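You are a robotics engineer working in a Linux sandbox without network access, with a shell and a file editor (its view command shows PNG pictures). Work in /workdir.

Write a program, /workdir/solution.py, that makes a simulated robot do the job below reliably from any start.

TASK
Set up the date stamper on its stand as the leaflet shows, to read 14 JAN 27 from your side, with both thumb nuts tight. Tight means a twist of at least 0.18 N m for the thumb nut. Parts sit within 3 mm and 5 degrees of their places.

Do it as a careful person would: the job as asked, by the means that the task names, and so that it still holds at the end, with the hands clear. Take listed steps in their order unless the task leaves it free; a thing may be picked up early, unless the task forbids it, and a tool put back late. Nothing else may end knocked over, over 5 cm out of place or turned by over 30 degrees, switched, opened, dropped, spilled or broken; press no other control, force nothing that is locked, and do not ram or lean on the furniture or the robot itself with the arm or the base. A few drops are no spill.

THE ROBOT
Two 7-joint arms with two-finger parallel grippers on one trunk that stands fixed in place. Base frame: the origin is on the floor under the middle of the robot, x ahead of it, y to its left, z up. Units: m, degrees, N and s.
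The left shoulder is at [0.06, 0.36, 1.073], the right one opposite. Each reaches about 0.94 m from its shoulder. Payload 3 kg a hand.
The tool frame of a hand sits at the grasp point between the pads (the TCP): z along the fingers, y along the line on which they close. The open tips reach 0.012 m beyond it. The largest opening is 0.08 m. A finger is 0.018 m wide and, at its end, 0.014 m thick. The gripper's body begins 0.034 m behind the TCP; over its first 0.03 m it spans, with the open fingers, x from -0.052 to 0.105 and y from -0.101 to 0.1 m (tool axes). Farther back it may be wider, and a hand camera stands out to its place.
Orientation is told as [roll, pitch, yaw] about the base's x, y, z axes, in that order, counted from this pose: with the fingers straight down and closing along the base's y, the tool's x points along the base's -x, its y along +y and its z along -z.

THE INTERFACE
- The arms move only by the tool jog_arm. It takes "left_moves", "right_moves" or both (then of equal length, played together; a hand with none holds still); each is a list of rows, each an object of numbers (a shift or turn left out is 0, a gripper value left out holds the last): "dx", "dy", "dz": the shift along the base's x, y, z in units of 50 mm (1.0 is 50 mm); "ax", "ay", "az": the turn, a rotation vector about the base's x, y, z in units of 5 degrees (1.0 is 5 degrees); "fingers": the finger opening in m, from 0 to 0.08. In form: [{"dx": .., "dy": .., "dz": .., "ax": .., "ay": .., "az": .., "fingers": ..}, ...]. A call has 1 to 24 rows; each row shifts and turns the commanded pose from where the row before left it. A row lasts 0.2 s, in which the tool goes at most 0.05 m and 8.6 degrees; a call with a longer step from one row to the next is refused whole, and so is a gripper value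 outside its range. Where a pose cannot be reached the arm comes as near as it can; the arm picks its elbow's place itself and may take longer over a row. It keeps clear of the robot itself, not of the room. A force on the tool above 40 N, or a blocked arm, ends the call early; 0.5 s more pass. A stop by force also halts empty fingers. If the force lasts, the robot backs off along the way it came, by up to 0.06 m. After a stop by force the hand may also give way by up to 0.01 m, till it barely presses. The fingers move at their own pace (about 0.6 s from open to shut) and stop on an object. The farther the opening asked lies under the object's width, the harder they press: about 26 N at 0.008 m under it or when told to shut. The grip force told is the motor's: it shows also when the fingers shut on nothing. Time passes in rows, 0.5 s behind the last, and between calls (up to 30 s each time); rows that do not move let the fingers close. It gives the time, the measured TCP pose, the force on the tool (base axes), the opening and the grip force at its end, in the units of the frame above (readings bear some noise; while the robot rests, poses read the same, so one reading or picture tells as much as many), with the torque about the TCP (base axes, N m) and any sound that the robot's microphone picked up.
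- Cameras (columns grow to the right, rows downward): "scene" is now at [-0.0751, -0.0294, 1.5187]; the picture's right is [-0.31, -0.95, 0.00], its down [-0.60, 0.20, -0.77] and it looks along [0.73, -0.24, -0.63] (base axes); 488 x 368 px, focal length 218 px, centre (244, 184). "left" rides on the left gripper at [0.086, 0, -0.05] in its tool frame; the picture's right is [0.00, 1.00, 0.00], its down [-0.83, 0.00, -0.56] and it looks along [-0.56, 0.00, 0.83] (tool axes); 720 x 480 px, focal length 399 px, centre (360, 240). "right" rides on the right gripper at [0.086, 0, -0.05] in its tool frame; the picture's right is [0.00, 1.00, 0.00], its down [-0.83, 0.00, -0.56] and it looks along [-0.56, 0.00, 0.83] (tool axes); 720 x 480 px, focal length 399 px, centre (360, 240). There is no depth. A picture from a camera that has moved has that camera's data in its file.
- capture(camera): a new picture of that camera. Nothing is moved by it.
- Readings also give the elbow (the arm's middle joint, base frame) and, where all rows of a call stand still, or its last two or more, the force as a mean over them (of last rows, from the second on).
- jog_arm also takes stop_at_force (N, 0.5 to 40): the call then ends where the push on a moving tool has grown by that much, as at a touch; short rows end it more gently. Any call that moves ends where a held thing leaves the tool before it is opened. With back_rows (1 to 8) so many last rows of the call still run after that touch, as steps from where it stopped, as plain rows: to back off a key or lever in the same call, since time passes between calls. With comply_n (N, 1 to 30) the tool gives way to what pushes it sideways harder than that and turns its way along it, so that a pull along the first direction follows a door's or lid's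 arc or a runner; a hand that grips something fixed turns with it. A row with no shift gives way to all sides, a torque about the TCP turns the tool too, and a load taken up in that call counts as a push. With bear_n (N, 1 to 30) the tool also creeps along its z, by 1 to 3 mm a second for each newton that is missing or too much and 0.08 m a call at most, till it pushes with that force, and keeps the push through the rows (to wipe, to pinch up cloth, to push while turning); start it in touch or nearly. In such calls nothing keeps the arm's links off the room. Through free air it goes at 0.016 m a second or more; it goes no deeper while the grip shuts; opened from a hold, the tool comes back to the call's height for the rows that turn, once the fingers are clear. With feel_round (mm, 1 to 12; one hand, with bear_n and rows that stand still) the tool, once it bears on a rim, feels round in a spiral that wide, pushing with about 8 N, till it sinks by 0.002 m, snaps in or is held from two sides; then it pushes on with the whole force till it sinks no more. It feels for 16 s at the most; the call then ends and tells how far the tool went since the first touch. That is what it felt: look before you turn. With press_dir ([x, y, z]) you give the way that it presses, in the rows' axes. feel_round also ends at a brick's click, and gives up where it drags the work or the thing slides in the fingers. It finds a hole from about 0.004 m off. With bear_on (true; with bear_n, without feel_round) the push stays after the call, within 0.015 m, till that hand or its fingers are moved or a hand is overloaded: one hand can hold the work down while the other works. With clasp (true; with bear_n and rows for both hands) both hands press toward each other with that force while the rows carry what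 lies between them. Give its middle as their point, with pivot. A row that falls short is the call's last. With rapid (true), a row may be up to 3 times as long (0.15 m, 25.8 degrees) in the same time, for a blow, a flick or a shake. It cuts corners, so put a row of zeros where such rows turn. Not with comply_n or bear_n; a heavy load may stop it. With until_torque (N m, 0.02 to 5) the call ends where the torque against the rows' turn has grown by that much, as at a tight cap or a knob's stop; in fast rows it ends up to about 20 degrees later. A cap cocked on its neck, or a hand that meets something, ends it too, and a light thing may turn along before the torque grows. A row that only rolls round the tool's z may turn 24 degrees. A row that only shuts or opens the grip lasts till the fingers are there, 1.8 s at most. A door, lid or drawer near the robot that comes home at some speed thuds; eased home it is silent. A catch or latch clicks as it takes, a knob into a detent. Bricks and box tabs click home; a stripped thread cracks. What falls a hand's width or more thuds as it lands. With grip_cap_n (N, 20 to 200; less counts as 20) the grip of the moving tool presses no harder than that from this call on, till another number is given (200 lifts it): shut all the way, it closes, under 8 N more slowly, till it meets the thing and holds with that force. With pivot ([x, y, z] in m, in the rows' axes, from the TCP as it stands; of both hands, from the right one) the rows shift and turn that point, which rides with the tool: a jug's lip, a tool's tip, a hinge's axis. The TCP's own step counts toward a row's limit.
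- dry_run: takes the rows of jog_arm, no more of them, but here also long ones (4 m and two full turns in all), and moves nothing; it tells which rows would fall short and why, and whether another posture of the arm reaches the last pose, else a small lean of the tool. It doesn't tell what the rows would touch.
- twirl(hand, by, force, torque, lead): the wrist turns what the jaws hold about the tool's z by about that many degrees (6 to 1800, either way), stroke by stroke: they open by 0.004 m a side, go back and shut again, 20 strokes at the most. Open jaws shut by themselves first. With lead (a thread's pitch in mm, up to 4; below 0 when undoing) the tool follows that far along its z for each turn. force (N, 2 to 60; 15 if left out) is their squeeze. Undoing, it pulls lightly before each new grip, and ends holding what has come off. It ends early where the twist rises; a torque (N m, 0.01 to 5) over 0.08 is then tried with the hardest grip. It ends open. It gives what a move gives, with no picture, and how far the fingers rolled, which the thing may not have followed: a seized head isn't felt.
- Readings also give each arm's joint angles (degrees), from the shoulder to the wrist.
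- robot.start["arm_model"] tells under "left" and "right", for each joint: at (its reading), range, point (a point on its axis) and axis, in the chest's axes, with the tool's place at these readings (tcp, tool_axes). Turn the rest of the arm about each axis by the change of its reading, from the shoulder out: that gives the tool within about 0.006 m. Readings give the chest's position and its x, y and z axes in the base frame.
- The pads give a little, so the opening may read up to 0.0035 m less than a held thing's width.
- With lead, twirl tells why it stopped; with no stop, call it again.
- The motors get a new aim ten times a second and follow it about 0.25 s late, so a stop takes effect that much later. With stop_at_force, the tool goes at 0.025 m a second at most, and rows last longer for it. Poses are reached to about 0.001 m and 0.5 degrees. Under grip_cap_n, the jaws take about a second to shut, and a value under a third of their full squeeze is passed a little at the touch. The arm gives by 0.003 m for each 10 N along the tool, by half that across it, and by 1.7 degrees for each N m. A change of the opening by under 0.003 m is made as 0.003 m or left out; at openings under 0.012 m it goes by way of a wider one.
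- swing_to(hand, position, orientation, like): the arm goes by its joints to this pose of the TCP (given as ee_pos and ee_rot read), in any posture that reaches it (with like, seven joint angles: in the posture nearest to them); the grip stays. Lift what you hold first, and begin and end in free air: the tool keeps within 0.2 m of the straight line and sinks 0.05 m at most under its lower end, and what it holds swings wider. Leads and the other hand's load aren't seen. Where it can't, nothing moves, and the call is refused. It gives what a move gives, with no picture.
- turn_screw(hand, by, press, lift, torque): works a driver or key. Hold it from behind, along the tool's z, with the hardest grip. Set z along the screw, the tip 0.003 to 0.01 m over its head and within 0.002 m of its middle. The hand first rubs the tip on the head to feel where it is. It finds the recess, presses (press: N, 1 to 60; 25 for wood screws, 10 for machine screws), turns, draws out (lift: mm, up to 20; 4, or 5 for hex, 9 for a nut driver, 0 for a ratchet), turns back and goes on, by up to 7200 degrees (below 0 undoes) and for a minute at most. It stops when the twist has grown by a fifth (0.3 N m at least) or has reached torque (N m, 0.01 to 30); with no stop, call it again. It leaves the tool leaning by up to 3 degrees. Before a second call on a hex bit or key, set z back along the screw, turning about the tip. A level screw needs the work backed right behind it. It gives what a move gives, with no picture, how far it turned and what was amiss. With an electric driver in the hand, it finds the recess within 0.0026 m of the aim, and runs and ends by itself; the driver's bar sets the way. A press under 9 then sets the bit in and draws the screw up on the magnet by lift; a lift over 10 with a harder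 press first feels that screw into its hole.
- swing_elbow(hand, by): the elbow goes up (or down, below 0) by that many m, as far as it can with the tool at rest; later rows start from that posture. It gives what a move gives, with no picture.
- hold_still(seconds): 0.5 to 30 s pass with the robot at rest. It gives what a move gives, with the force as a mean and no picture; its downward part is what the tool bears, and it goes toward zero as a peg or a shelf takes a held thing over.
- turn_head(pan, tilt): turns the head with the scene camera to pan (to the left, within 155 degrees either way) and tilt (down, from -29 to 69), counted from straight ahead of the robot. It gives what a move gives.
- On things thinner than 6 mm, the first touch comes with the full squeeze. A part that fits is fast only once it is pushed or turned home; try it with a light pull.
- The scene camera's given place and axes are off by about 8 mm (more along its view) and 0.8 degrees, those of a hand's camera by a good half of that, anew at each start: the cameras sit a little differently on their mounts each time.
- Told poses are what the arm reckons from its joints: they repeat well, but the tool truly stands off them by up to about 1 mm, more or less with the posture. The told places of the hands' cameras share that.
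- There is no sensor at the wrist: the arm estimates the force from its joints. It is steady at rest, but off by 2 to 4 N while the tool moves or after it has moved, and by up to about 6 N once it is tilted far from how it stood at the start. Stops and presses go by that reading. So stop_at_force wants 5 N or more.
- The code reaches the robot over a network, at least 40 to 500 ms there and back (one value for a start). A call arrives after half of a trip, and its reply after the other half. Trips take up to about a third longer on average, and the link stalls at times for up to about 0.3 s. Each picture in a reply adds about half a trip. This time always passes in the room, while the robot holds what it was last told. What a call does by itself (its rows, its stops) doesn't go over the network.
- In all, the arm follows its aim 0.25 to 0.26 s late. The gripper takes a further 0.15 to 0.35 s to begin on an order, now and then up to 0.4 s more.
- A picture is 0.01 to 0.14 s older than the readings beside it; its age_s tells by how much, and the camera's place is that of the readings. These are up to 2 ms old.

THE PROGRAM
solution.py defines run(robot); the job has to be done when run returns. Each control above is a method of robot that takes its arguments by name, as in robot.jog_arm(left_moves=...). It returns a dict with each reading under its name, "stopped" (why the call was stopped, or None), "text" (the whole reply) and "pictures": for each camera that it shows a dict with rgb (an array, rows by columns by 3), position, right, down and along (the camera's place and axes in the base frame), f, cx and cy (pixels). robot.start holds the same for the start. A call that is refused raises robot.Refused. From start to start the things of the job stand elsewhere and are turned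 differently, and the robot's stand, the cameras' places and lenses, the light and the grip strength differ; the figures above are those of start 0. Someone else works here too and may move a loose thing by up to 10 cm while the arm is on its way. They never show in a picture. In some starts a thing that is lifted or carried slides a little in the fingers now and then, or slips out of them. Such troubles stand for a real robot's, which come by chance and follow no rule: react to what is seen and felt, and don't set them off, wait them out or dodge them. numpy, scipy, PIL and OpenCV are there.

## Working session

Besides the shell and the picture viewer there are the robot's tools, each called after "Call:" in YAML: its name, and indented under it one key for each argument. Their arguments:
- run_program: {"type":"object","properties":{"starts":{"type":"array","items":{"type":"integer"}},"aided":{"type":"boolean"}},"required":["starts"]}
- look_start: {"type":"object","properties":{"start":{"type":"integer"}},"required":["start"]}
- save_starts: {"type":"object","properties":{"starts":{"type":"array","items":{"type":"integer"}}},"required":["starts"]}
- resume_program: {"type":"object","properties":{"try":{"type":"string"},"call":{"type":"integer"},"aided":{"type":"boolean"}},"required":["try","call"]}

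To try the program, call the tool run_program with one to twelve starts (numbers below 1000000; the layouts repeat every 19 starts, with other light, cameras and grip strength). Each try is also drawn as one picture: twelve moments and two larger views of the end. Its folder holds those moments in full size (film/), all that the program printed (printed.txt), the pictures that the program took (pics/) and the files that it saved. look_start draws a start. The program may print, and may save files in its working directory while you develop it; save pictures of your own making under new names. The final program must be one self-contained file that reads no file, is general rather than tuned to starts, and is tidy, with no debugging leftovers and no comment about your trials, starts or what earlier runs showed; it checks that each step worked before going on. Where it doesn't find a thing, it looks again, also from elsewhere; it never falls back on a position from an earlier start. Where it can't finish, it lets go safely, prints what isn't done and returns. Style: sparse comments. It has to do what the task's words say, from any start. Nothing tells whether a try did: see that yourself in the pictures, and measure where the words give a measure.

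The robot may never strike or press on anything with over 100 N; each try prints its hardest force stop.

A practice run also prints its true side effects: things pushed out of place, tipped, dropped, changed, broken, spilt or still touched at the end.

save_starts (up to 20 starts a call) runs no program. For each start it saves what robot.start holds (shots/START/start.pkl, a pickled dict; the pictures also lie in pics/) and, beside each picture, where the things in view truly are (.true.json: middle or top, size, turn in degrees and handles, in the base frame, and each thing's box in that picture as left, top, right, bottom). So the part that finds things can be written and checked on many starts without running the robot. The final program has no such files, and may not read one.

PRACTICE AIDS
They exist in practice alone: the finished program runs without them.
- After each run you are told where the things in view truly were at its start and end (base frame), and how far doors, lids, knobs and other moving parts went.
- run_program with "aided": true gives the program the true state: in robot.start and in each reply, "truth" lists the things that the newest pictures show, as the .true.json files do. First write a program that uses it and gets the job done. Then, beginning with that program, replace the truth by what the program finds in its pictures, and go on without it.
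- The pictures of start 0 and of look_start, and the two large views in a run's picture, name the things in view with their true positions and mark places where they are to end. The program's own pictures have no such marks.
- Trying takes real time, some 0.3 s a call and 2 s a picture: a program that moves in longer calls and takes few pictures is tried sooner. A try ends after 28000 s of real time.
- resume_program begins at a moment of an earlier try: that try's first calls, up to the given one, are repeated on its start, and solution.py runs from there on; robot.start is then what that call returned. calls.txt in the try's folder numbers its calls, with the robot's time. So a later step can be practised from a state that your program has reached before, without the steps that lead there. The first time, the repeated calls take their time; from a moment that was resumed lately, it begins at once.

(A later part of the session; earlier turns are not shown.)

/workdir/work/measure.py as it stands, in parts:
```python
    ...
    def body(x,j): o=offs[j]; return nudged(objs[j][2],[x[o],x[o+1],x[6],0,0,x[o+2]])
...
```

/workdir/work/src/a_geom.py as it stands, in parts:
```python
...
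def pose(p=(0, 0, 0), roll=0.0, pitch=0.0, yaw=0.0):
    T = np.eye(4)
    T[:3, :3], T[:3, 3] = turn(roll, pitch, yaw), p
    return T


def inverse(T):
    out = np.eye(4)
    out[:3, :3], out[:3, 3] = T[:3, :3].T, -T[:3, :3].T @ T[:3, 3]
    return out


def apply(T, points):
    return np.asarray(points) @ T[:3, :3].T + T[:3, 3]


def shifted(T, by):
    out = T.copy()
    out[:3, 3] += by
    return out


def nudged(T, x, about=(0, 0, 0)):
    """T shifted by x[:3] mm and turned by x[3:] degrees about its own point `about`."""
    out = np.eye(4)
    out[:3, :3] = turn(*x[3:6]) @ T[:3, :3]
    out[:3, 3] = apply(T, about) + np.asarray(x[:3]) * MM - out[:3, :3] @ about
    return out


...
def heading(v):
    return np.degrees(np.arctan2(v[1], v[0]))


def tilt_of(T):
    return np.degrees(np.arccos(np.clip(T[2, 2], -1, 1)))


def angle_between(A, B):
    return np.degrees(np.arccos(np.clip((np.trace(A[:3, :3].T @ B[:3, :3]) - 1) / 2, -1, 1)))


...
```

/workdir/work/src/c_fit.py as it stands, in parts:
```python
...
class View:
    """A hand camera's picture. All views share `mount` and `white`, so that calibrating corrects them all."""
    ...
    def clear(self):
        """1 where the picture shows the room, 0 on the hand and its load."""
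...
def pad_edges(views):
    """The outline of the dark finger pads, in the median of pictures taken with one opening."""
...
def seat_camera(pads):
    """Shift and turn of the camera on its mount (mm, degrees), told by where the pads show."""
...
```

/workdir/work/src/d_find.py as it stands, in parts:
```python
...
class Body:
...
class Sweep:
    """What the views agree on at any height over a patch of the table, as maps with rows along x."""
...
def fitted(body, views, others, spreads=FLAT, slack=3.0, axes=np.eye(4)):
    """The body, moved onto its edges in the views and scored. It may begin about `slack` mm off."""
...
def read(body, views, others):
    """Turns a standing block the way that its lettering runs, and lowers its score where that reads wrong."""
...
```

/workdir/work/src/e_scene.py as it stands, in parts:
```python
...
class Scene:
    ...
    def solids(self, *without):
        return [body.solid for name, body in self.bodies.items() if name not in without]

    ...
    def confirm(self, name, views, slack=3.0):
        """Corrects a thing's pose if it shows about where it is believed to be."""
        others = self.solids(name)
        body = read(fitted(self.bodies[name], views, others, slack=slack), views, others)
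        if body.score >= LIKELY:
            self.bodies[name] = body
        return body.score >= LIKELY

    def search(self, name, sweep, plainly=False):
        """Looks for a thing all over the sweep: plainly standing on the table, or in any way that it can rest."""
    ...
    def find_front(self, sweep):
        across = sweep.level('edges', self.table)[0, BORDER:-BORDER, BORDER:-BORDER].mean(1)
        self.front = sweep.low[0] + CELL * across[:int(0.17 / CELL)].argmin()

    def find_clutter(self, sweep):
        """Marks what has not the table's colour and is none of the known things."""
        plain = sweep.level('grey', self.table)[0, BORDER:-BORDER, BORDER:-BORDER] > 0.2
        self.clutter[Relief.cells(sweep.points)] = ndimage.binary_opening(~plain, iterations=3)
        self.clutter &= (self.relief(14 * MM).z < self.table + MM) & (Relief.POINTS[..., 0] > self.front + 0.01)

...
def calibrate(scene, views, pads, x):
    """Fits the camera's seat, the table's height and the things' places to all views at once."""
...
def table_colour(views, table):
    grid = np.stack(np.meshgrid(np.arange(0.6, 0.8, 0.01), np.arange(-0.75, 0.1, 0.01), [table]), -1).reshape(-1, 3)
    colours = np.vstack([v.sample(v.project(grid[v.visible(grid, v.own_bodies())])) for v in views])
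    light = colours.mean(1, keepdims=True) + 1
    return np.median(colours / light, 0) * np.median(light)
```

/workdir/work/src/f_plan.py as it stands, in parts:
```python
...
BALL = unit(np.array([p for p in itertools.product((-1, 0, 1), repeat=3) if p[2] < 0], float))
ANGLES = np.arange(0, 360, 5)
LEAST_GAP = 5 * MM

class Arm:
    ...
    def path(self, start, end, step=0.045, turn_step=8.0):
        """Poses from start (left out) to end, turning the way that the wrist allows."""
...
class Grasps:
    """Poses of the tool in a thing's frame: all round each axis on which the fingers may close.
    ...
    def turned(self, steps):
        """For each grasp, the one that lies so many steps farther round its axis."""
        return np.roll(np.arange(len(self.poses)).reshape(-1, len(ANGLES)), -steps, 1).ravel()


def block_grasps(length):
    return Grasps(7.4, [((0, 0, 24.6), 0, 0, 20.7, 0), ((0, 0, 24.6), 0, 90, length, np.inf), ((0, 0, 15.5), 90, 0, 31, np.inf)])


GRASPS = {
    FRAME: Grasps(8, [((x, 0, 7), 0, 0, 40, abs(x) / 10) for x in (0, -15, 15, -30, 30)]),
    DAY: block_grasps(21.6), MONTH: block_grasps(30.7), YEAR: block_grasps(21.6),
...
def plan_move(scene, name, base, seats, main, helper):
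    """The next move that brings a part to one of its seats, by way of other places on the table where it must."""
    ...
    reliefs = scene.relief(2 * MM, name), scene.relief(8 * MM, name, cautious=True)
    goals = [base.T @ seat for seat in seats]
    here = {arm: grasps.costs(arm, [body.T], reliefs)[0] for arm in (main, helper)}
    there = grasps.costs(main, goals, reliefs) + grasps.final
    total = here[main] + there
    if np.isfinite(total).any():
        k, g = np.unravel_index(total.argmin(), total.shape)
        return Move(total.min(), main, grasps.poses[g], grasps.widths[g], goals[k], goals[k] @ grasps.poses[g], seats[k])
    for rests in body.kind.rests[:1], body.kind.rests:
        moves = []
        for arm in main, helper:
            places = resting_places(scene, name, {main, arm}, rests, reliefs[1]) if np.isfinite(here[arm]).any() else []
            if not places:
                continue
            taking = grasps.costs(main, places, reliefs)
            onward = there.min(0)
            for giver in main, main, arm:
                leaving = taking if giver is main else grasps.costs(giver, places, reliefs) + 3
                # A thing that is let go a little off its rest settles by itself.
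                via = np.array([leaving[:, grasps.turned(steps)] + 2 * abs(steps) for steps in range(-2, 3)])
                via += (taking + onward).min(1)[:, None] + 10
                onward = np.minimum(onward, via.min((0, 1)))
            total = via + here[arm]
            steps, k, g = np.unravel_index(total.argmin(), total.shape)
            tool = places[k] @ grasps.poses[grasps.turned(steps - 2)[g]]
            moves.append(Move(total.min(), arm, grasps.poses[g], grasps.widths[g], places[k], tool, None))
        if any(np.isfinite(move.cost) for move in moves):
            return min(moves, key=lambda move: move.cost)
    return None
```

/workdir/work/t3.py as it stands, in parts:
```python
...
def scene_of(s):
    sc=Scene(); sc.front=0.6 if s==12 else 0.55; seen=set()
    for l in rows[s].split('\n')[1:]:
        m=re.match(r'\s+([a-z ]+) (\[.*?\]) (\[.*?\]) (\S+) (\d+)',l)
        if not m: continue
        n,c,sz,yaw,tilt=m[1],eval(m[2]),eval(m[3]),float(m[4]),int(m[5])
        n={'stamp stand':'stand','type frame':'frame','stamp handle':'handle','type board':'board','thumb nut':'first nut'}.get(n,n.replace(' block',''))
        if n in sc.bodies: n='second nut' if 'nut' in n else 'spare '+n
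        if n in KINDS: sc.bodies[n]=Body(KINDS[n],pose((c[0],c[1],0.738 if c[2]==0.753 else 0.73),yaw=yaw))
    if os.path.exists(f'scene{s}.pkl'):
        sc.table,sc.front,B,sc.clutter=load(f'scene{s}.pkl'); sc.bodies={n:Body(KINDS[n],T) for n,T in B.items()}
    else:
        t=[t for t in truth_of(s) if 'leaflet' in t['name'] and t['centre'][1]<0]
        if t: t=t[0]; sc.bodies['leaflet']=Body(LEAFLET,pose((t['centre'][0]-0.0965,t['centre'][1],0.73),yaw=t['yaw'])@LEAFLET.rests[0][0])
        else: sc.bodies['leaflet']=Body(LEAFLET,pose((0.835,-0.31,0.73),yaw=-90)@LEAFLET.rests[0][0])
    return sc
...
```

```bash
cd /workdir/work; python3 - <<'E'
p='src/f_plan.py'; s=open(p).read()
old=s[s.index("def block_grasps"):s.index("GRASPS = {")]
new='''def block_grasps(length):
    return Grasps(7.4, [((0, 0, 24.6), 0, 0, 20.7, 0), ((0, 0, 24.6), 0, 90, length, np.inf),
                        ((0, 0, 18), 0, 0, 20.7, np.inf), ((0, 0, 15.5), 90, 0, 31, np.inf)])


'''
s=s.replace(old,new)
s=s.replace('''                # A thing that is let go a little off its rest settles by itself.
                via = np.array([leaving[:, grasps.turned(steps)] + 2 * abs(steps) for steps in range(-2, 3)])
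                via += (taking + onward).min(1)[:, None] + 10
''','''                via = leaving[:, turned].swapaxes(0, 1) + (settling + (taking + onward).min(1) + 10)[..., None]
''')
s=s.replace('''            onward = there.min(0)
            for giver''','''            # A thing that is let go off its rest settles by itself: onto its side from far, onto its foot from near.
            limits = [6 if 45 < tilt_of(T) < 135 and body.kind.ink is not None else 2 for T in places]
            settling = np.where(abs(STEPS[:, None]) <= limits, 2 * abs(STEPS[:, None]), np.inf)
            onward = there.min(0)
            for giver''')
s=s.replace("grasps.poses[grasps.turned(steps - 2)[g]]","grasps.poses[turned[steps, g]]")
s=s.replace("    for rests in body.kind.rests[:1]","    turned = np.array([grasps.turned(steps) for steps in STEPS])\n    for rests in body.kind.rests[:1]")
s=s.replace("ANGLES = np.arange(0, 360, 5)\n","ANGLES, STEPS = np.arange(0, 360, 5), np.arange(-6, 7)\n")
open(p,'w').write(s)
E
python3 t3.py | cut -c1-330
```

```text
1433 182
0 1.3s day right c12 lean 10 yaw -38 -> [ 0.66 -0.23] rest 0 lean 10;
1 1.5s day right c18 lean 35 yaw 167 -> [0.68 0.04] rest 0 lean 35;
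2 1.7s month right c19 lean 45 yaw 166 -> [ 0.62 -0.23] rest 0 lean 45; year right c16 lean 20 yaw 70 -> [0.68 0.04] rest 0 lean 20;
3 1.5s year right c16 lean 20 yaw 169 -> [ 0.74 -0.06] rest 0 lean 20;
4 1.3s month NONE year left c17 lean 10 yaw -41 -> [0.68 0.04] rest 0 lean 10;
5 1.6s day right c11 lean 5 yaw 2 -> [ 0.75 -0.09] rest 0 lean 5; year right c17 lean 30 yaw 133 -> [ 0.77 -0.15] rest 0 lean 30;
6 1.0s
7 1.6s month right c14 lean 25 yaw -29 -> [0.68 0.05] rest 0 lean 25;
8 2.6s day right c11 lean 0 yaw -82 -> [ 0.66 -0.23] rest 0 lean 0; month right c11 lean 0 yaw -11 -> [0.68 0.05] rest 0 lean 0; year right c16 lean 15 yaw 216 -> [0.68 0.04] rest 0 lean 15;
9 1.7s frame NONE year right c17 lean 30 yaw 191 -> [0.67 0.06] rest 0 lean 30;
10 1.6s month left c19 lean 20 yaw -44 -> [0.68 0.05] rest 0 lean 20;
11 2.8s day right c13 lean 20 yaw 169 -> [0.62 0.04] rest 0 lean 20; year right c15 lean 15 yaw -44 -> [ 0.78 -0.22] rest 0 lean 15; handle right c11 lean 10 yaw -46 -> [ 0.68 -0.65] rest 0 lean 10;
12 0.8s
13 2.0s day right c14 lean 25 yaw 29 -> [ 0.71 -0.  ] rest 0 lean 25; month right c11 lean 0 yaw -11 -> [ 0.71 -0.  ] rest 0 lean 0; year right c16 lean 15 yaw -52 -> [ 0.71 -0.01] rest 0 lean 15;
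14 1.7s day right c15 lean 35 yaw 169 -> [0.68 0.04] rest 0 lean 35; year right c18 lean 40 yaw 137 -> [ 0.68 -0.23] rest 0 lean 40;
15 1.5s month right c18 lean 40 yaw 189 -> [0.68 0.05] rest 0 lean 40;
16 2.1s handle right c21 lean 65 yaw -157 -> [ 0.74 -0.64] rest 0 lean 65;
17 2.2s month left c24 lean 55 yaw 110 -> [0.61 0.03] rest 0 lean 55; handle right c12 lean 15 yaw 24 -> [ 0.76 -0.59] rest 0 lean 15;
18 2.7s frame NONE month right c16 lean 25 yaw 191 -> [0.66 0.07] rest 0 lean 25; year right c15 lean 0 yaw 4 -> [0.66 0.07] rest 0 lean 0;
```

```bash
cd /workdir/work; cat > src/g_hand.py <<'E'


# ---------------------------------------------------------------- moving and looking

class Surprise(Exception):
    """Things are not as they were believed to be."""


class Hand(Arm):
    def __init__(self, robot, side):
        super().__init__(side)
        self.robot = robot
        self.mount, self.white = CAMERA_MOUNT.copy(), np.ones(3, np.float32)
        self.calibrated = False
        self.home = pose((0.45, 0.45 * self.sign, 1.06)) @ TOOL_DOWN
        self.note(robot.start)

    def note(self, reply):
        self.tool = pose(reply[self.side + '_ee_pos'], *reply[self.side + '_ee_rot']) @ TOOL_DOWN
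        self.opening = reply[self.side + '_grip_width']
        self.force = np.array(reply[self.side + '_force'])
        self.stopped = reply.get('stopped')
        self.reply = reply  #dbg
        return reply

    def rows(self, poses):
        steps = [np.r_[(b - a)[:3, 3] / 0.05, Rotation.from_matrix(b[:3, :3] @ a[:3, :3].T).as_rotvec(degrees=True) / 5]
                 for a, b in zip([self.tool, *poses], poses)]
        return [dict(zip(('dx', 'dy', 'dz', 'ax', 'ay', 'az'), map(float, step))) for step in steps]

    def jog(self, rows, **options):
        """Plays the rows, and tells whether they ran to their end."""
        for k in range(0, len(rows), 24):
            self.note(self.robot.jog_arm(**{self.side + '_moves': rows[k:k + 24]}, **options))
            if self.stopped:
                log('  stopped:', self.stopped, self.tool[:3, 3] / MM, self.force)  #dbg
                return False
        return True

    def move(self, target, opening=None, step=0.045):
        """Goes through free air and comes to rest."""
        for _ in range(3):
            rows = self.rows(self.path(self.tool, target, step)) + [{'dx': 0.0}] * 2
            if opening is not None:
                rows[0]['fingers'] = float(opening)
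            if not self.jog(rows):
                raise Surprise(f'the arm was stopped ({self.stopped})')
            if np.linalg.norm((target - self.tool)[:3, 3]) < 2 * MM and angle_between(target, self.tool) < 1.5:
                return
            log('  short by', (target - self.tool)[:3, 3] / MM, angle_between(target, self.tool), self.reply[self.side + '_joint angles'])  #dbg
        self.refused.append(target)
        raise Surprise('the arm fell short')

    def feel(self, target, force=7.0, step=0.004):
        """Goes on slowly until it touches; tells whether it did."""
        return not self.jog(self.rows(self.path(self.tool, target, step)), stop_at_force=force)

    def grip(self, opening):
        self.jog([{'fingers': float(opening)}, {'dx': 0.0}, {'dx': 0.0}])

    def reaches(self, poses):
        way = [T for a, b in zip([self.tool, *poses], poses) for T in self.path(a, b, 0.25, 50)]
        return 'fall short' not in self.robot.dry_run(**{self.side + '_moves': self.rows(way)[:24]})['text']

    def look(self):
        picture = self.note(self.robot.capture(camera=self.side))['pictures'][self.side]
        keep(picture, self)  #dbg
        return View(picture, self.tool, self.opening, self.mount, self.white)
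E
cat > src/h_job.py <<'E'


# ---------------------------------------------------------------- the job

# Each part's base, its seat on that, and how far it sinks from the first touch to the seat (mm), in the leaflet's order.
SEATS = {'frame': ('stand', (0, 0, 29), 6), 'day': ('frame', (-29.5, 0, -4.3), 18.3), 'month': ('frame', (0, 0, -4.3), 18.3),
         'year': ('frame', (29.5, 0, -4.3), 18.3), 'handle': ('frame', (0, 0, 26.7), 17.3),
         'first nut': ('frame', (-60, 0, 32.3), 11.7), 'second nut': ('frame', (60, 0, 32.3), 11.7)}
SURVEY = [(0.6, -0.58, 0.96, 12, 0), (0.6, -0.33, 0.96, 12, 0), (0.6, -0.08, 0.96, 12, 0), (0.7, -0.2, 0.96, 0, 80),
          (0.74, -0.08, 0.98, 0, 0), (0.74, -0.33, 0.98, 0, 0), (0.74, -0.58, 0.98, 0, 0), (0.7, -0.38, 0.96, 0, -80)]


def seats_of(name):
    turns = {FRAME: (0, 180), HANDLE: (0, 180), NUT: range(0, 360, 15)}.get(KINDS[name], (0,))
    return [pose(np.multiply(SEATS[name][1], MM), yaw=yaw) for yaw in turns]


class Job:
    def __init__(self, robot):
        self.robot, self.scene = robot, Scene()
        self.right, self.left = Hand(robot, 'right'), Hand(robot, 'left')
        self.hand, self.held, self.load = self.right, None, None

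    # ------------------------------------------------------------ seeing

    def survey(self):
        hand, scene, views = self.right, self.scene, []
        for x, y, z, pitch, yaw in SURVEY:
            hand.move(pose((x, y, z), pitch=pitch, yaw=yaw) @ TOOL_DOWN, 0.08)
            views.append(hand.look())
        pads = pad_edges(views)
        seat = seat_camera(pads)
        hand.mount[:], hand.white[:] = nudged(CAMERA_MOUNT, seat), table_colour(views, scene.table)
        sweep = Sweep(views, *WORKPLACE)
        for name in 'stand', 'board', 'frame', 'handle':
            scene.search(name, sweep, plainly=True)
        hand.mount[:] = calibrate(scene, views, pads, seat)
        scene.bodies.clear()
        sweep = Sweep(views, *WORKPLACE)
        scene.find_front(sweep)
        for name in KINDS:
            scene.search(name, sweep)
        hand.mount[:] = calibrate(scene, views, pads, seat)
        scene.find_clutter(sweep)
        dump(scene)  #dbg

    def look(self):
        """A picture, in which the held part's pose is corrected."""
        view = self.hand.look()
        if self.held:
            body = Body(KINDS[self.held], view.tool @ self.load)
            others = self.scene.solids(self.held)
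            seen = fitted(body, [view], others, (1, 0.3, 0.05, 0.2, 0.5, 0.5), 1.0, view.tool)
            log('  held', seen.score, (inverse(view.tool) @ seen.T - self.load)[:3, 3] / MM, angle_between(seen.T, body.T))  #dbg
            self.load = inverse(view.tool) @ seen.T
            view.held = [(body.kind.shape, self.load)]
            self.scene.bodies[self.held] = seen
        return view

    # ------------------------------------------------------------ moving

    def travel(self, target, opening=None):
        """Goes up, across and down, no higher than the things on the way ask."""
        hand = self.hand
        relief = self.scene.relief(8 * MM, self.held, cautious=True)
        load = apply(self.load, KINDS[self.held].shape.skin) if self.held else np.zeros((0, 3))
        way = np.array([hand.tool, *hand.path(hand.tool, target, 0.006, 3)])
        gaps = hand.gaps(way, max(hand.opening, opening or 0), [relief], load)[0]
        if gaps.min() < 8 * MM:
            cruise = (way[:, 2, 3] - gaps).max() + 12 * MM
            start, end = [shifted(T, UP * max(0, cruise - T[2, 3])) for T in (hand.tool, target)]
            hand.move(start)
            hand.move(end, opening)
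        hand.move(target, opening, step=0.025 if gaps.min() < 8 * MM else 0.045)

    def above(self, tool, name):
        """The tool raised till its fingers are well over the thing."""
        top = apply(self.scene.bodies[name].T, KINDS[name].shape.skin)[:, 2].max()
        return shifted(tool, UP * max(top + 28 * MM - tool[2, 3], 20 * MM))

    def pick(self, name, move):
        hand, scene = self.hand, self.scene
        tool = scene.bodies[name].T @ move.grasp
        relief = scene.relief(4 * MM, name)
        opening = next((w for w in move.width + np.array([26, 20, 14]) * MM
                        if hand.gaps(tool[None], w, [relief])[0, 0] > MM), move.width + 2 * LEAST_GAP)
        self.travel(self.above(tool, name), opening)
        self.sight(name, tool, move)
        tool = scene.bodies[name].T @ move.grasp
        hand.move(self.above(tool, name))
        if hand.feel(tool, step=0.005):
            raise Surprise(f'the hand met something on its way down to the {name}')
        self.sight(name, tool, move)
        hand.move(scene.bodies[name].T @ move.grasp)
        hand.grip(0)
        log('  grip', hand.opening / MM, hand.reply[hand.side + '_finger_force'], hand.force)  #dbg
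        if abs(hand.opening - move.width) > 4.5 * MM:
            raise Surprise(f'the fingers missed the {name}')
        view = hand.look()
        body = fitted(scene.bodies[name], [view], scene.solids(name), slack=2)
        self.held, self.load = name, inverse(hand.tool) @ body.T
        log('  in hand', body.score, (move.grasp @ self.load)[:3, 3] / MM, angle_between(move.grasp @ self.load, np.eye(4)))  #dbg
        hand.move(shifted(hand.tool, 15 * MM * UP), step=0.008)
        self.look()

    def sight(self, name, tool, move):
        if not self.scene.confirm(name, [self.look()]):
            raise Surprise(f'the {name} is not where it was')
        now = self.scene.bodies[name].T @ move.grasp
        log('  sight', name, self.scene.bodies[name].score, (now - tool)[:3, 3] / MM, angle_between(now, tool))  #dbg
        if np.linalg.norm((now - tool)[:3, 3]) > 8 * MM or angle_between(now, tool) > 15:
            raise Surprise(f'the {name} has moved')

    def let_go(self, width):
        hand, name = self.hand, self.held
        hand.grip(width + 2 * LEAST_GAP)
        self.held = None
        hand.move(self.above(hand.tool, name), step=0.012)

    def put_down(self, name, move):
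        hand = self.hand
        self.travel(shifted(move.tool, 15 * MM * UP))
        self.look()
        hand.feel(shifted(move.tool, -3 * MM * UP), step=0.003)
        log('  down', (hand.tool - move.tool)[:3, 3] / MM, hand.force)  #dbg
        middle = apply(hand.tool @ self.load, KINDS[name].shape.middle)
        body = self.scene.bodies[name] = Body(KINDS[name], move.place)
        body.T = shifted(body.T, (middle - body.middle) * (1, 1, 0))
        self.let_go(move.width)

    def insert(self, name, move):
        hand, scene = self.hand, self.scene
        base, entry = SEATS[name][0], SEATS[name][2] * MM

        def aim(height):
            return shifted(scene.bodies[base].T @ move.seat, height * UP) @ inverse(self.load)

        self.travel(aim(entry + 15 * MM))
        for k in range(6):
            if not scene.confirm(base, [self.look()], slack=1.0 if k else 3.0):
                raise Surprise(f'the {base} is not where it was')
            target = aim(entry + 3 * MM)
            miss = (target - hand.tool)[:3, 3]
            log('  align', scene.bodies[base].score, scene.bodies[base].T[:3, 3] / MM, heading(scene.bodies[base].T[:, 0]), miss / MM, angle_between(target, hand.tool))  #dbg
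            if k and np.linalg.norm(miss[:2]) < 0.3 * MM:
                break
            hand.move(target, step=0.01)
        hand.feel(aim(-3 * MM), step=0.003)
        log('  sunk', (hand.tool - aim(0))[:3, 3] / MM, hand.force)  #dbg
        if KINDS[name] is NUT:
            for _ in range(4):
                r = hand.note(self.robot.twirl(hand='right', by=1800, force=15, torque=0.3, lead=1.0))
                log(r['text'][:700], (hand.tool - aim(0))[:3, 3] / MM)
                hand.look()
                if hand.stopped:
                    break
        elif (hand.tool - aim(0))[2, 3] > 2 * MM:
            hand.jog([{'dx': 0.0}] * 3, bear_n=10, feel_round=3)
            log(hand.reply['text'][:300], (hand.tool - aim(0))[:3, 3] / MM)  #dbg
        scene.bodies[name] = Body(KINDS[name], scene.bodies[base].T @ move.seat)
        self.let_go(move.width)
        view = self.look()
        if name == 'frame' and scene.bodies[name].T[1, 0] > 0:
            scene.bodies[name].T = scene.bodies[name].T @ pose(yaw=180)
        b = fitted(scene.bodies[name], [view], scene.solids(name), ASKEW, 2)
        log('  seated', b.score, (b.T - scene.bodies[name].T)[:3, 3] / MM, angle_between(b.T, scene.bodies[name].T))  #dbg

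    def fit(self, name):
        while True:
            move = plan_move(self.scene, name, self.scene.bodies[SEATS[name][0]], seats_of(name), self.right, self.left)
            log(name, move.cost, move.arm.side, 'lean', 180 - tilt_of(move.tool), 'seat' if move.seat is not None else move.place[:3, 3])  #dbg
            self.pick(name, move)
            if move.seat is not None:
                return self.insert(name, move)
            self.put_down(name, move)


def run(robot):
    job = Job(robot)
    job.left.move(job.left.home)
    job.survey()
    for name in SEATS:
        job.fit(name)
    job.travel(job.right.home)
E
cat > dbg.py <<'E'


import pickle as _pickle
np.set_printoptions(precision=2, suppress=True, linewidth=200)
_count = [0]


def log(*args):
    print(*[f'{a:.2f}' if isinstance(a, (float, np.floating)) else a for a in args], flush=True)


def keep(picture, hand):
    _pickle.dump(dict(pic=picture, p=hand.tool[:3, 3], R=hand.tool[:3, :3], w=hand.opening, mount=hand.mount.copy(), white=hand.white.copy(),
                      side=hand.side, truth=hand.reply.get('truth'), job=state()), open('v%03d.pkl' % _count[0], 'wb'))
    _count[0] += 1


_job = []


def state():
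    if not _job:
        return None
    j = _job[0]
    return dict(table=j.scene.table, front=j.scene.front, bodies={n: b.T.copy() for n, b in j.scene.bodies.items()}, held=j.held, load=j.load)


def dump(scene):
    _pickle.dump((scene.table, scene.front, {n: b.T for n, b in scene.bodies.items()}, scene.clutter), open('scene.pkl', 'wb'))
    log('table', scene.table * 1000, 'front', scene.front, *[f'{n} {b.score:.2f};' for n, b in scene.bodies.items()])


_init = Job.__init__


def _new(self, robot):
    _init(self, robot)
    _job[:] = [self]


Job.__init__ = _new
_log = log


def log(*args):
    _log(f'v{_count[0] - 1}', *args)
E
cat > build.py <<'E'
import glob,sys,re
s=''.join(open(f).read() for f in sorted(glob.glob('/workdir/work/src/*.py')))
if 'final' in sys.argv:
    s=''.join(l for l in s.splitlines(True) if '#dbg' not in l)
else:
    s+=open('/workdir/work/dbg.py').read()
    for extra in sys.argv[1:]: s+='\n\n'+open(extra).read()
compile(s,'solution.py','exec')
open('/workdir/solution.py','w').write(s); print(len(s.splitlines()),'lines')
E
python3 build.py
```

```text
1211 lines
```

Call:
run_program:
  starts: [0]

```text
start 0: the program crashed; ended at 6 s after 3 calls; force stops 0; side effects: none; picture: runs/009_start0/film.png
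truly, at the start (base frame, m): stamp stand middle [0.744, -0.331, 0.747], turned -93.0 degrees; type frame middle [0.605, -0.297, 0.752], turned -98.0 degrees; month block middle [0.589, -0.167, 0.745], turned 14.0 degrees; day block middle [0.79, -0.163, 0.745], turned 52.0 degrees; year block middle [0.633, 0.037, 0.745], turned 150.0 degrees; stamp handle middle [0.751, -0.576, 0.757], turned -56.0 degrees; thumb nut middle [0.619, -0.559, 0.736], turned 52.0 degrees; thumb nut middle [0.626, -0.442, 0.736], turned -9.0 degrees; year block middle [0.672, -0.04, 0.753], turned -90.0 degrees; month block middle [0.727, -0.095, 0.753], turned -90.0 degrees; day block middle [0.672, -0.15, 0.753], turned -90.0 degrees; type board middle [0.7, -0.095, 0.734], turned -90.0 degrees; timer knob middle [0.74, 0.12, 0.738], turned -55.0 degrees; pressing arm middle [0.625, 0.196, 0.751], turned -90.0 degrees; hinge pin middle [0.749, 0.21, 0.755], turned -90.0 degrees; pin rest middle [0.749, 0.21, 0.743], turned -90.0 degrees
truly, at the end (base frame, m): stamp stand middle [0.744, -0.331, 0.747], turned -93.0 degrees; type frame middle [0.605, -0.297, 0.752], turned -98.0 degrees; month block middle [0.589, -0.167, 0.745], turned 14.0 degrees; day block middle [0.79, -0.163, 0.745], turned 52.0 degrees; year block middle [0.633, 0.037, 0.745], turned 150.0 degrees; stamp handle middle [0.751, -0.576, 0.757], turned -56.0 degrees; thumb nut middle [0.619, -0.559, 0.736], turned 52.0 degrees; thumb nut middle [0.626, -0.442, 0.736], turned -9.0 degrees; heating strip middle [0.62, 0.455, 0.748], turned -90.0 degrees; strip rest middle [0.62, 0.455, 0.738], turned -90.0 degrees; insulating bar middle [0.615, 0.665, 0.736], turned -90.0 degrees; pressing arm middle [0.625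, 0.196, 0.751], turned -90.0 degrees; sealing machine body middle [0.76, 0.41, 0.781], turned -90.0 degrees
Traceback (most recent call last):
  File "solution.py", line 1162, in run
    job.survey()
    ~~~~~~~~~~^^
  File "solution.py", line 1011, in survey
    views.append(hand.look())
                 ~~~~~~~~~^^
  File "solution.py", line 979, in look
    picture = self.note(self.robot.capture(camera=self.side))['pictures'][self.side]
              ~~~~~~~~~^^^^^^^^^^^^^^^^^^^^^^^^^^^^^^^^^^^^^^
  File "solution.py", line 932, in note
    self.tool = pose(reply[self.side + '_ee_pos'], *reply[self.side + '_ee_rot']) @ TOOL_DOWN
                     ~~~~~^^^^^^^^^^^^^^^^^^^^^^^
KeyError: 'right_ee_pos'
```

```bash
cd /workdir/work && wc -l src/*.py && cat build.py dbg.py && cat src/g_hand.py src/h_job.py
```

```text
  175 src/a_geom.py
  104 src/b_parts.py
  173 src/c_fit.py
  155 src/d_find.py
  142 src/e_scene.py
  164 src/f_plan.py
   68 src/g_hand.py
  184 src/h_job.py
 1165 total
import glob,sys,re
s=''.join(open(f).read() for f in sorted(glob.glob('/workdir/work/src/*.py')))
if 'final' in sys.argv:
    s=''.join(l for l in s.splitlines(True) if '#dbg' not in l)
else:
    s+=open('/workdir/work/dbg.py').read()
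    for extra in sys.argv[1:]: s+='\n\n'+open(extra).read()
compile(s,'solution.py','exec')
open('/workdir/solution.py','w').write(s); print(len(s.splitlines()),'lines')


import pickle as _pickle
np.set_printoptions(precision=2, suppress=True, linewidth=200)
_count = [0]


def log(*args):
    print(*[f'{a:.2f}' if isinstance(a, (float, np.floating)) else a for a in args], flush=True)


def keep(picture, hand):
    _pickle.dump(dict(pic=picture, p=hand.tool[:3, 3], R=hand.tool[:3, :3], w=hand.opening, mount=hand.mount.copy(), white=hand.white.copy(),
                      side=hand.side, truth=hand.reply.get('truth'), job=state()), open('v%03d.pkl' % _count[0], 'wb'))
    _count[0] += 1


_job = []


def state():
    if not _job:
        return None
    j = _job[0]
    return dict(table=j.scene.table, front=j.scene.front, bodies={n: b.T.copy() for n, b in j.scene.bodies.items()}, held=j.held, load=j.load)


def dump(scene):
    _pickle.dump((scene.table, scene.front, {n: b.T for n, b in scene.bodies.items()}, scene.clutter), open('scene.pkl', 'wb'))
    log('table', scene.table * 1000, 'front', scene.front, *[f'{n} {b.score:.2f};' for n, b in scene.bodies.items()])


_init = Job.__init__


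def _new(self, robot):
    _init(self, robot)
    _job[:] = [self]


Job.__init__ = _new
_log = log


def log(*args):
    _log(f'v{_count[0] - 1}', *args)


# ---------------------------------------------------------------- moving and looking

class Surprise(Exception):
    """Things are not as they were believed to be."""


class Hand(Arm):
    def __init__(self, robot, side):
        super().__init__(side)
        self.robot = robot
        self.mount, self.white = CAMERA_MOUNT.copy(), np.ones(3, np.float32)
        self.calibrated = False
        self.home = pose((0.45, 0.45 * self.sign, 1.06)) @ TOOL_DOWN
        self.note(robot.start)

    def note(self, reply):
        self.tool = pose(reply[self.side + '_ee_pos'], *reply[self.side + '_ee_rot']) @ TOOL_DOWN
        self.opening = reply[self.side + '_grip_width']
        self.force = np.array(reply[self.side + '_force'])
        self.stopped = reply.get('stopped')
        self.reply = reply  #dbg
        return reply

    def rows(self, poses):
        steps = [np.r_[(b - a)[:3, 3] / 0.05, Rotation.from_matrix(b[:3, :3] @ a[:3, :3].T).as_rotvec(degrees=True) / 5]
                 for a, b in zip([self.tool, *poses], poses)]
        return [dict(zip(('dx', 'dy', 'dz', 'ax', 'ay', 'az'), map(float, step))) for step in steps]

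    def jog(self, rows, **options):
        """Plays the rows, and tells whether they ran to their end."""
        for k in range(0, len(rows), 24):
            self.note(self.robot.jog_arm(**{self.side + '_moves': rows[k:k + 24]}, **options))
            if self.stopped:
                log('  stopped:', self.stopped, self.tool[:3, 3] / MM, self.force)  #dbg
                return False
        return True

    def move(self, target, opening=None, step=0.045):
        """Goes through free air and comes to rest."""
        for _ in range(3):
            rows = self.rows(self.path(self.tool, target, step)) + [{'dx': 0.0}] * 2
            if opening is not None:
                rows[0]['fingers'] = float(opening)
            if not self.jog(rows):
                raise Surprise(f'the arm was stopped ({self.stopped})')
            if np.linalg.norm((target - self.tool)[:3, 3]) < 2 * MM and angle_between(target, self.tool) < 1.5:
                return
            log('  short by', (target - self.tool)[:3, 3] / MM, angle_between(target, self.tool), self.reply[self.side + '_joint angles'])  #dbg
        self.refused.append(target)
        raise Surprise('the arm fell short')

    def feel(self, target, force=7.0, step=0.004):
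        """Goes on slowly until it touches; tells whether it did."""
        return not self.jog(self.rows(self.path(self.tool, target, step)), stop_at_force=force)

    def grip(self, opening):
        self.jog([{'fingers': float(opening)}, {'dx': 0.0}, {'dx': 0.0}])

    def reaches(self, poses):
        way = [T for a, b in zip([self.tool, *poses], poses) for T in self.path(a, b, 0.25, 50)]
        return 'fall short' not in self.robot.dry_run(**{self.side + '_moves': self.rows(way)[:24]})['text']

    def look(self):
        picture = self.note(self.robot.capture(camera=self.side))['pictures'][self.side]
        keep(picture, self)  #dbg
        return View(picture, self.tool, self.opening, self.mount, self.white)


# ---------------------------------------------------------------- the job

# Each part's base, its seat on that, and how far it sinks from the first touch to the seat (mm), in the leaflet's order.
SEATS = {'frame': ('stand', (0, 0, 29), 6), 'day': ('frame', (-29.5, 0, -4.3), 18.3), 'month': ('frame', (0, 0, -4.3), 18.3),
         'year': ('frame', (29.5, 0, -4.3), 18.3), 'handle': ('frame', (0, 0, 26.7), 17.3),
         'first nut': ('frame', (-60, 0, 32.3), 11.7), 'second nut': ('frame', (60, 0, 32.3), 11.7)}
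SURVEY = [(0.6, -0.58, 0.96, 12, 0), (0.6, -0.33, 0.96, 12, 0), (0.6, -0.08, 0.96, 12, 0), (0.7, -0.2, 0.96, 0, 80),
          (0.74, -0.08, 0.98, 0, 0), (0.74, -0.33, 0.98, 0, 0), (0.74, -0.58, 0.98, 0, 0), (0.7, -0.38, 0.96, 0, -80)]


def seats_of(name):
    turns = {FRAME: (0, 180), HANDLE: (0, 180), NUT: range(0, 360, 15)}.get(KINDS[name], (0,))
    return [pose(np.multiply(SEATS[name][1], MM), yaw=yaw) for yaw in turns]


class Job:
    def __init__(self, robot):
        self.robot, self.scene = robot, Scene()
        self.right, self.left = Hand(robot, 'right'), Hand(robot, 'left')
        self.hand, self.held, self.load = self.right, None, None

    # ------------------------------------------------------------ seeing

    def survey(self):
        hand, scene, views = self.right, self.scene, []
        for x, y, z, pitch, yaw in SURVEY:
            hand.move(pose((x, y, z), pitch=pitch, yaw=yaw) @ TOOL_DOWN, 0.08)
            views.append(hand.look())
        pads = pad_edges(views)
        seat = seat_camera(pads)
        hand.mount[:], hand.white[:] = nudged(CAMERA_MOUNT, seat), table_colour(views, scene.table)
        sweep = Sweep(views, *WORKPLACE)
        for name in 'stand', 'board', 'frame', 'handle':
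            scene.search(name, sweep, plainly=True)
        hand.mount[:] = calibrate(scene, views, pads, seat)
        scene.bodies.clear()
        sweep = Sweep(views, *WORKPLACE)
        scene.find_front(sweep)
        for name in KINDS:
            scene.search(name, sweep)
        hand.mount[:] = calibrate(scene, views, pads, seat)
        scene.find_clutter(sweep)
        dump(scene)  #dbg

    def look(self):
        """A picture, in which the held part's pose is corrected."""
        view = self.hand.look()
        if self.held:
            body = Body(KINDS[self.held], view.tool @ self.load)
            others = self.scene.solids(self.held)
            seen = fitted(body, [view], others, (1, 0.3, 0.05, 0.2, 0.5, 0.5), 1.0, view.tool)
            log('  held', seen.score, (inverse(view.tool) @ seen.T - self.load)[:3, 3] / MM, angle_between(seen.T, body.T))  #dbg
            self.load = inverse(view.tool) @ seen.T
            view.held = [(body.kind.shape, self.load)]
            self.scene.bodies[self.held] = seen
        return view

    # ------------------------------------------------------------ moving

    def travel(self, target, opening=None):
        """Goes up, across and down, no higher than the things on the way ask."""
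        hand = self.hand
        relief = self.scene.relief(8 * MM, self.held, cautious=True)
        load = apply(self.load, KINDS[self.held].shape.skin) if self.held else np.zeros((0, 3))
        way = np.array([hand.tool, *hand.path(hand.tool, target, 0.006, 3)])
        gaps = hand.gaps(way, max(hand.opening, opening or 0), [relief], load)[0]
        if gaps.min() < 8 * MM:
            cruise = (way[:, 2, 3] - gaps).max() + 12 * MM
            start, end = [shifted(T, UP * max(0, cruise - T[2, 3])) for T in (hand.tool, target)]
            hand.move(start)
            hand.move(end, opening)
        hand.move(target, opening, step=0.025 if gaps.min() < 8 * MM else 0.045)

    def above(self, tool, name):
        """The tool raised till its fingers are well over the thing."""
        top = apply(self.scene.bodies[name].T, KINDS[name].shape.skin)[:, 2].max()
        return shifted(tool, UP * max(top + 28 * MM - tool[2, 3], 20 * MM))

    def pick(self, name, move):
        hand, scene = self.hand, self.scene
        tool = scene.bodies[name].T @ move.grasp
        relief = scene.relief(4 * MM, name)
        opening = next((w for w in move.width + np.array([26, 20, 14]) * MM
                        if hand.gaps(tool[None], w, [relief])[0, 0] > MM), move.width + 2 * LEAST_GAP)
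        self.travel(self.above(tool, name), opening)
        self.sight(name, tool, move)
        tool = scene.bodies[name].T @ move.grasp
        hand.move(self.above(tool, name))
        if hand.feel(tool, step=0.005):
            raise Surprise(f'the hand met something on its way down to the {name}')
        self.sight(name, tool, move)
        hand.move(scene.bodies[name].T @ move.grasp)
        hand.grip(0)
        log('  grip', hand.opening / MM, hand.reply[hand.side + '_finger_force'], hand.force)  #dbg
        if abs(hand.opening - move.width) > 4.5 * MM:
            raise Surprise(f'the fingers missed the {name}')
        view = hand.look()
        body = fitted(scene.bodies[name], [view], scene.solids(name), slack=2)
        self.held, self.load = name, inverse(hand.tool) @ body.T
        log('  in hand', body.score, (move.grasp @ self.load)[:3, 3] / MM, angle_between(move.grasp @ self.load, np.eye(4)))  #dbg
        hand.move(shifted(hand.tool, 15 * MM * UP), step=0.008)
        self.look()

    def sight(self, name, tool, move):
        if not self.scene.confirm(name, [self.look()]):
            raise Surprise(f'the {name} is not where it was')
        now = self.scene.bodies[name].T @ move.grasp
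        log('  sight', name, self.scene.bodies[name].score, (now - tool)[:3, 3] / MM, angle_between(now, tool))  #dbg
        if np.linalg.norm((now - tool)[:3, 3]) > 8 * MM or angle_between(now, tool) > 15:
            raise Surprise(f'the {name} has moved')

    def let_go(self, width):
        hand, name = self.hand, self.held
        hand.grip(width + 2 * LEAST_GAP)
        self.held = None
        hand.move(self.above(hand.tool, name), step=0.012)

    def put_down(self, name, move):
        hand = self.hand
        self.travel(shifted(move.tool, 15 * MM * UP))
        self.look()
        hand.feel(shifted(move.tool, -3 * MM * UP), step=0.003)
        log('  down', (hand.tool - move.tool)[:3, 3] / MM, hand.force)  #dbg
        middle = apply(hand.tool @ self.load, KINDS[name].shape.middle)
        body = self.scene.bodies[name] = Body(KINDS[name], move.place)
        body.T = shifted(body.T, (middle - body.middle) * (1, 1, 0))
        self.let_go(move.width)

    def insert(self, name, move):
        hand, scene = self.hand, self.scene
        base, entry = SEATS[name][0], SEATS[name][2] * MM

        def aim(height):
            return shifted(scene.bodies[base].T @ move.seat, height * UP) @ inverse(self.load)

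        self.travel(aim(entry + 15 * MM))
        for k in range(6):
            if not scene.confirm(base, [self.look()], slack=1.0 if k else 3.0):
                raise Surprise(f'the {base} is not where it was')
            target = aim(entry + 3 * MM)
            miss = (target - hand.tool)[:3, 3]
            log('  align', scene.bodies[base].score, scene.bodies[base].T[:3, 3] / MM, heading(scene.bodies[base].T[:, 0]), miss / MM, angle_between(target, hand.tool))  #dbg
            if k and np.linalg.norm(miss[:2]) < 0.3 * MM:
                break
            hand.move(target, step=0.01)
        hand.feel(aim(-3 * MM), step=0.003)
        log('  sunk', (hand.tool - aim(0))[:3, 3] / MM, hand.force)  #dbg
        if KINDS[name] is NUT:
            for _ in range(4):
                r = hand.note(self.robot.twirl(hand='right', by=1800, force=15, torque=0.3, lead=1.0))
                log(r['text'][:700], (hand.tool - aim(0))[:3, 3] / MM)
                hand.look()
                if hand.stopped:
                    break
        elif (hand.tool - aim(0))[2, 3] > 2 * MM:
            hand.jog([{'dx': 0.0}] * 3, bear_n=10, feel_round=3)
            log(hand.reply['text'][:300], (hand.tool - aim(0))[:3, 3] / MM)  #dbg
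        scene.bodies[name] = Body(KINDS[name], scene.bodies[base].T @ move.seat)
        self.let_go(move.width)
        view = self.look()
        if name == 'frame' and scene.bodies[name].T[1, 0] > 0:
            scene.bodies[name].T = scene.bodies[name].T @ pose(yaw=180)
        b = fitted(scene.bodies[name], [view], scene.solids(name), ASKEW, 2)
        log('  seated', b.score, (b.T - scene.bodies[name].T)[:3, 3] / MM, angle_between(b.T, scene.bodies[name].T))  #dbg

    def fit(self, name):
        while True:
            move = plan_move(self.scene, name, self.scene.bodies[SEATS[name][0]], seats_of(name), self.right, self.left)
            log(name, move.cost, move.arm.side, 'lean', 180 - tilt_of(move.tool), 'seat' if move.seat is not None else move.place[:3, 3])  #dbg
            self.pick(name, move)
            if move.seat is not None:
                return self.insert(name, move)
            self.put_down(name, move)


def run(robot):
    job = Job(robot)
    job.left.move(job.left.home)
    job.survey()
    for name in SEATS:
        job.fit(name)
    job.travel(job.right.home)
```

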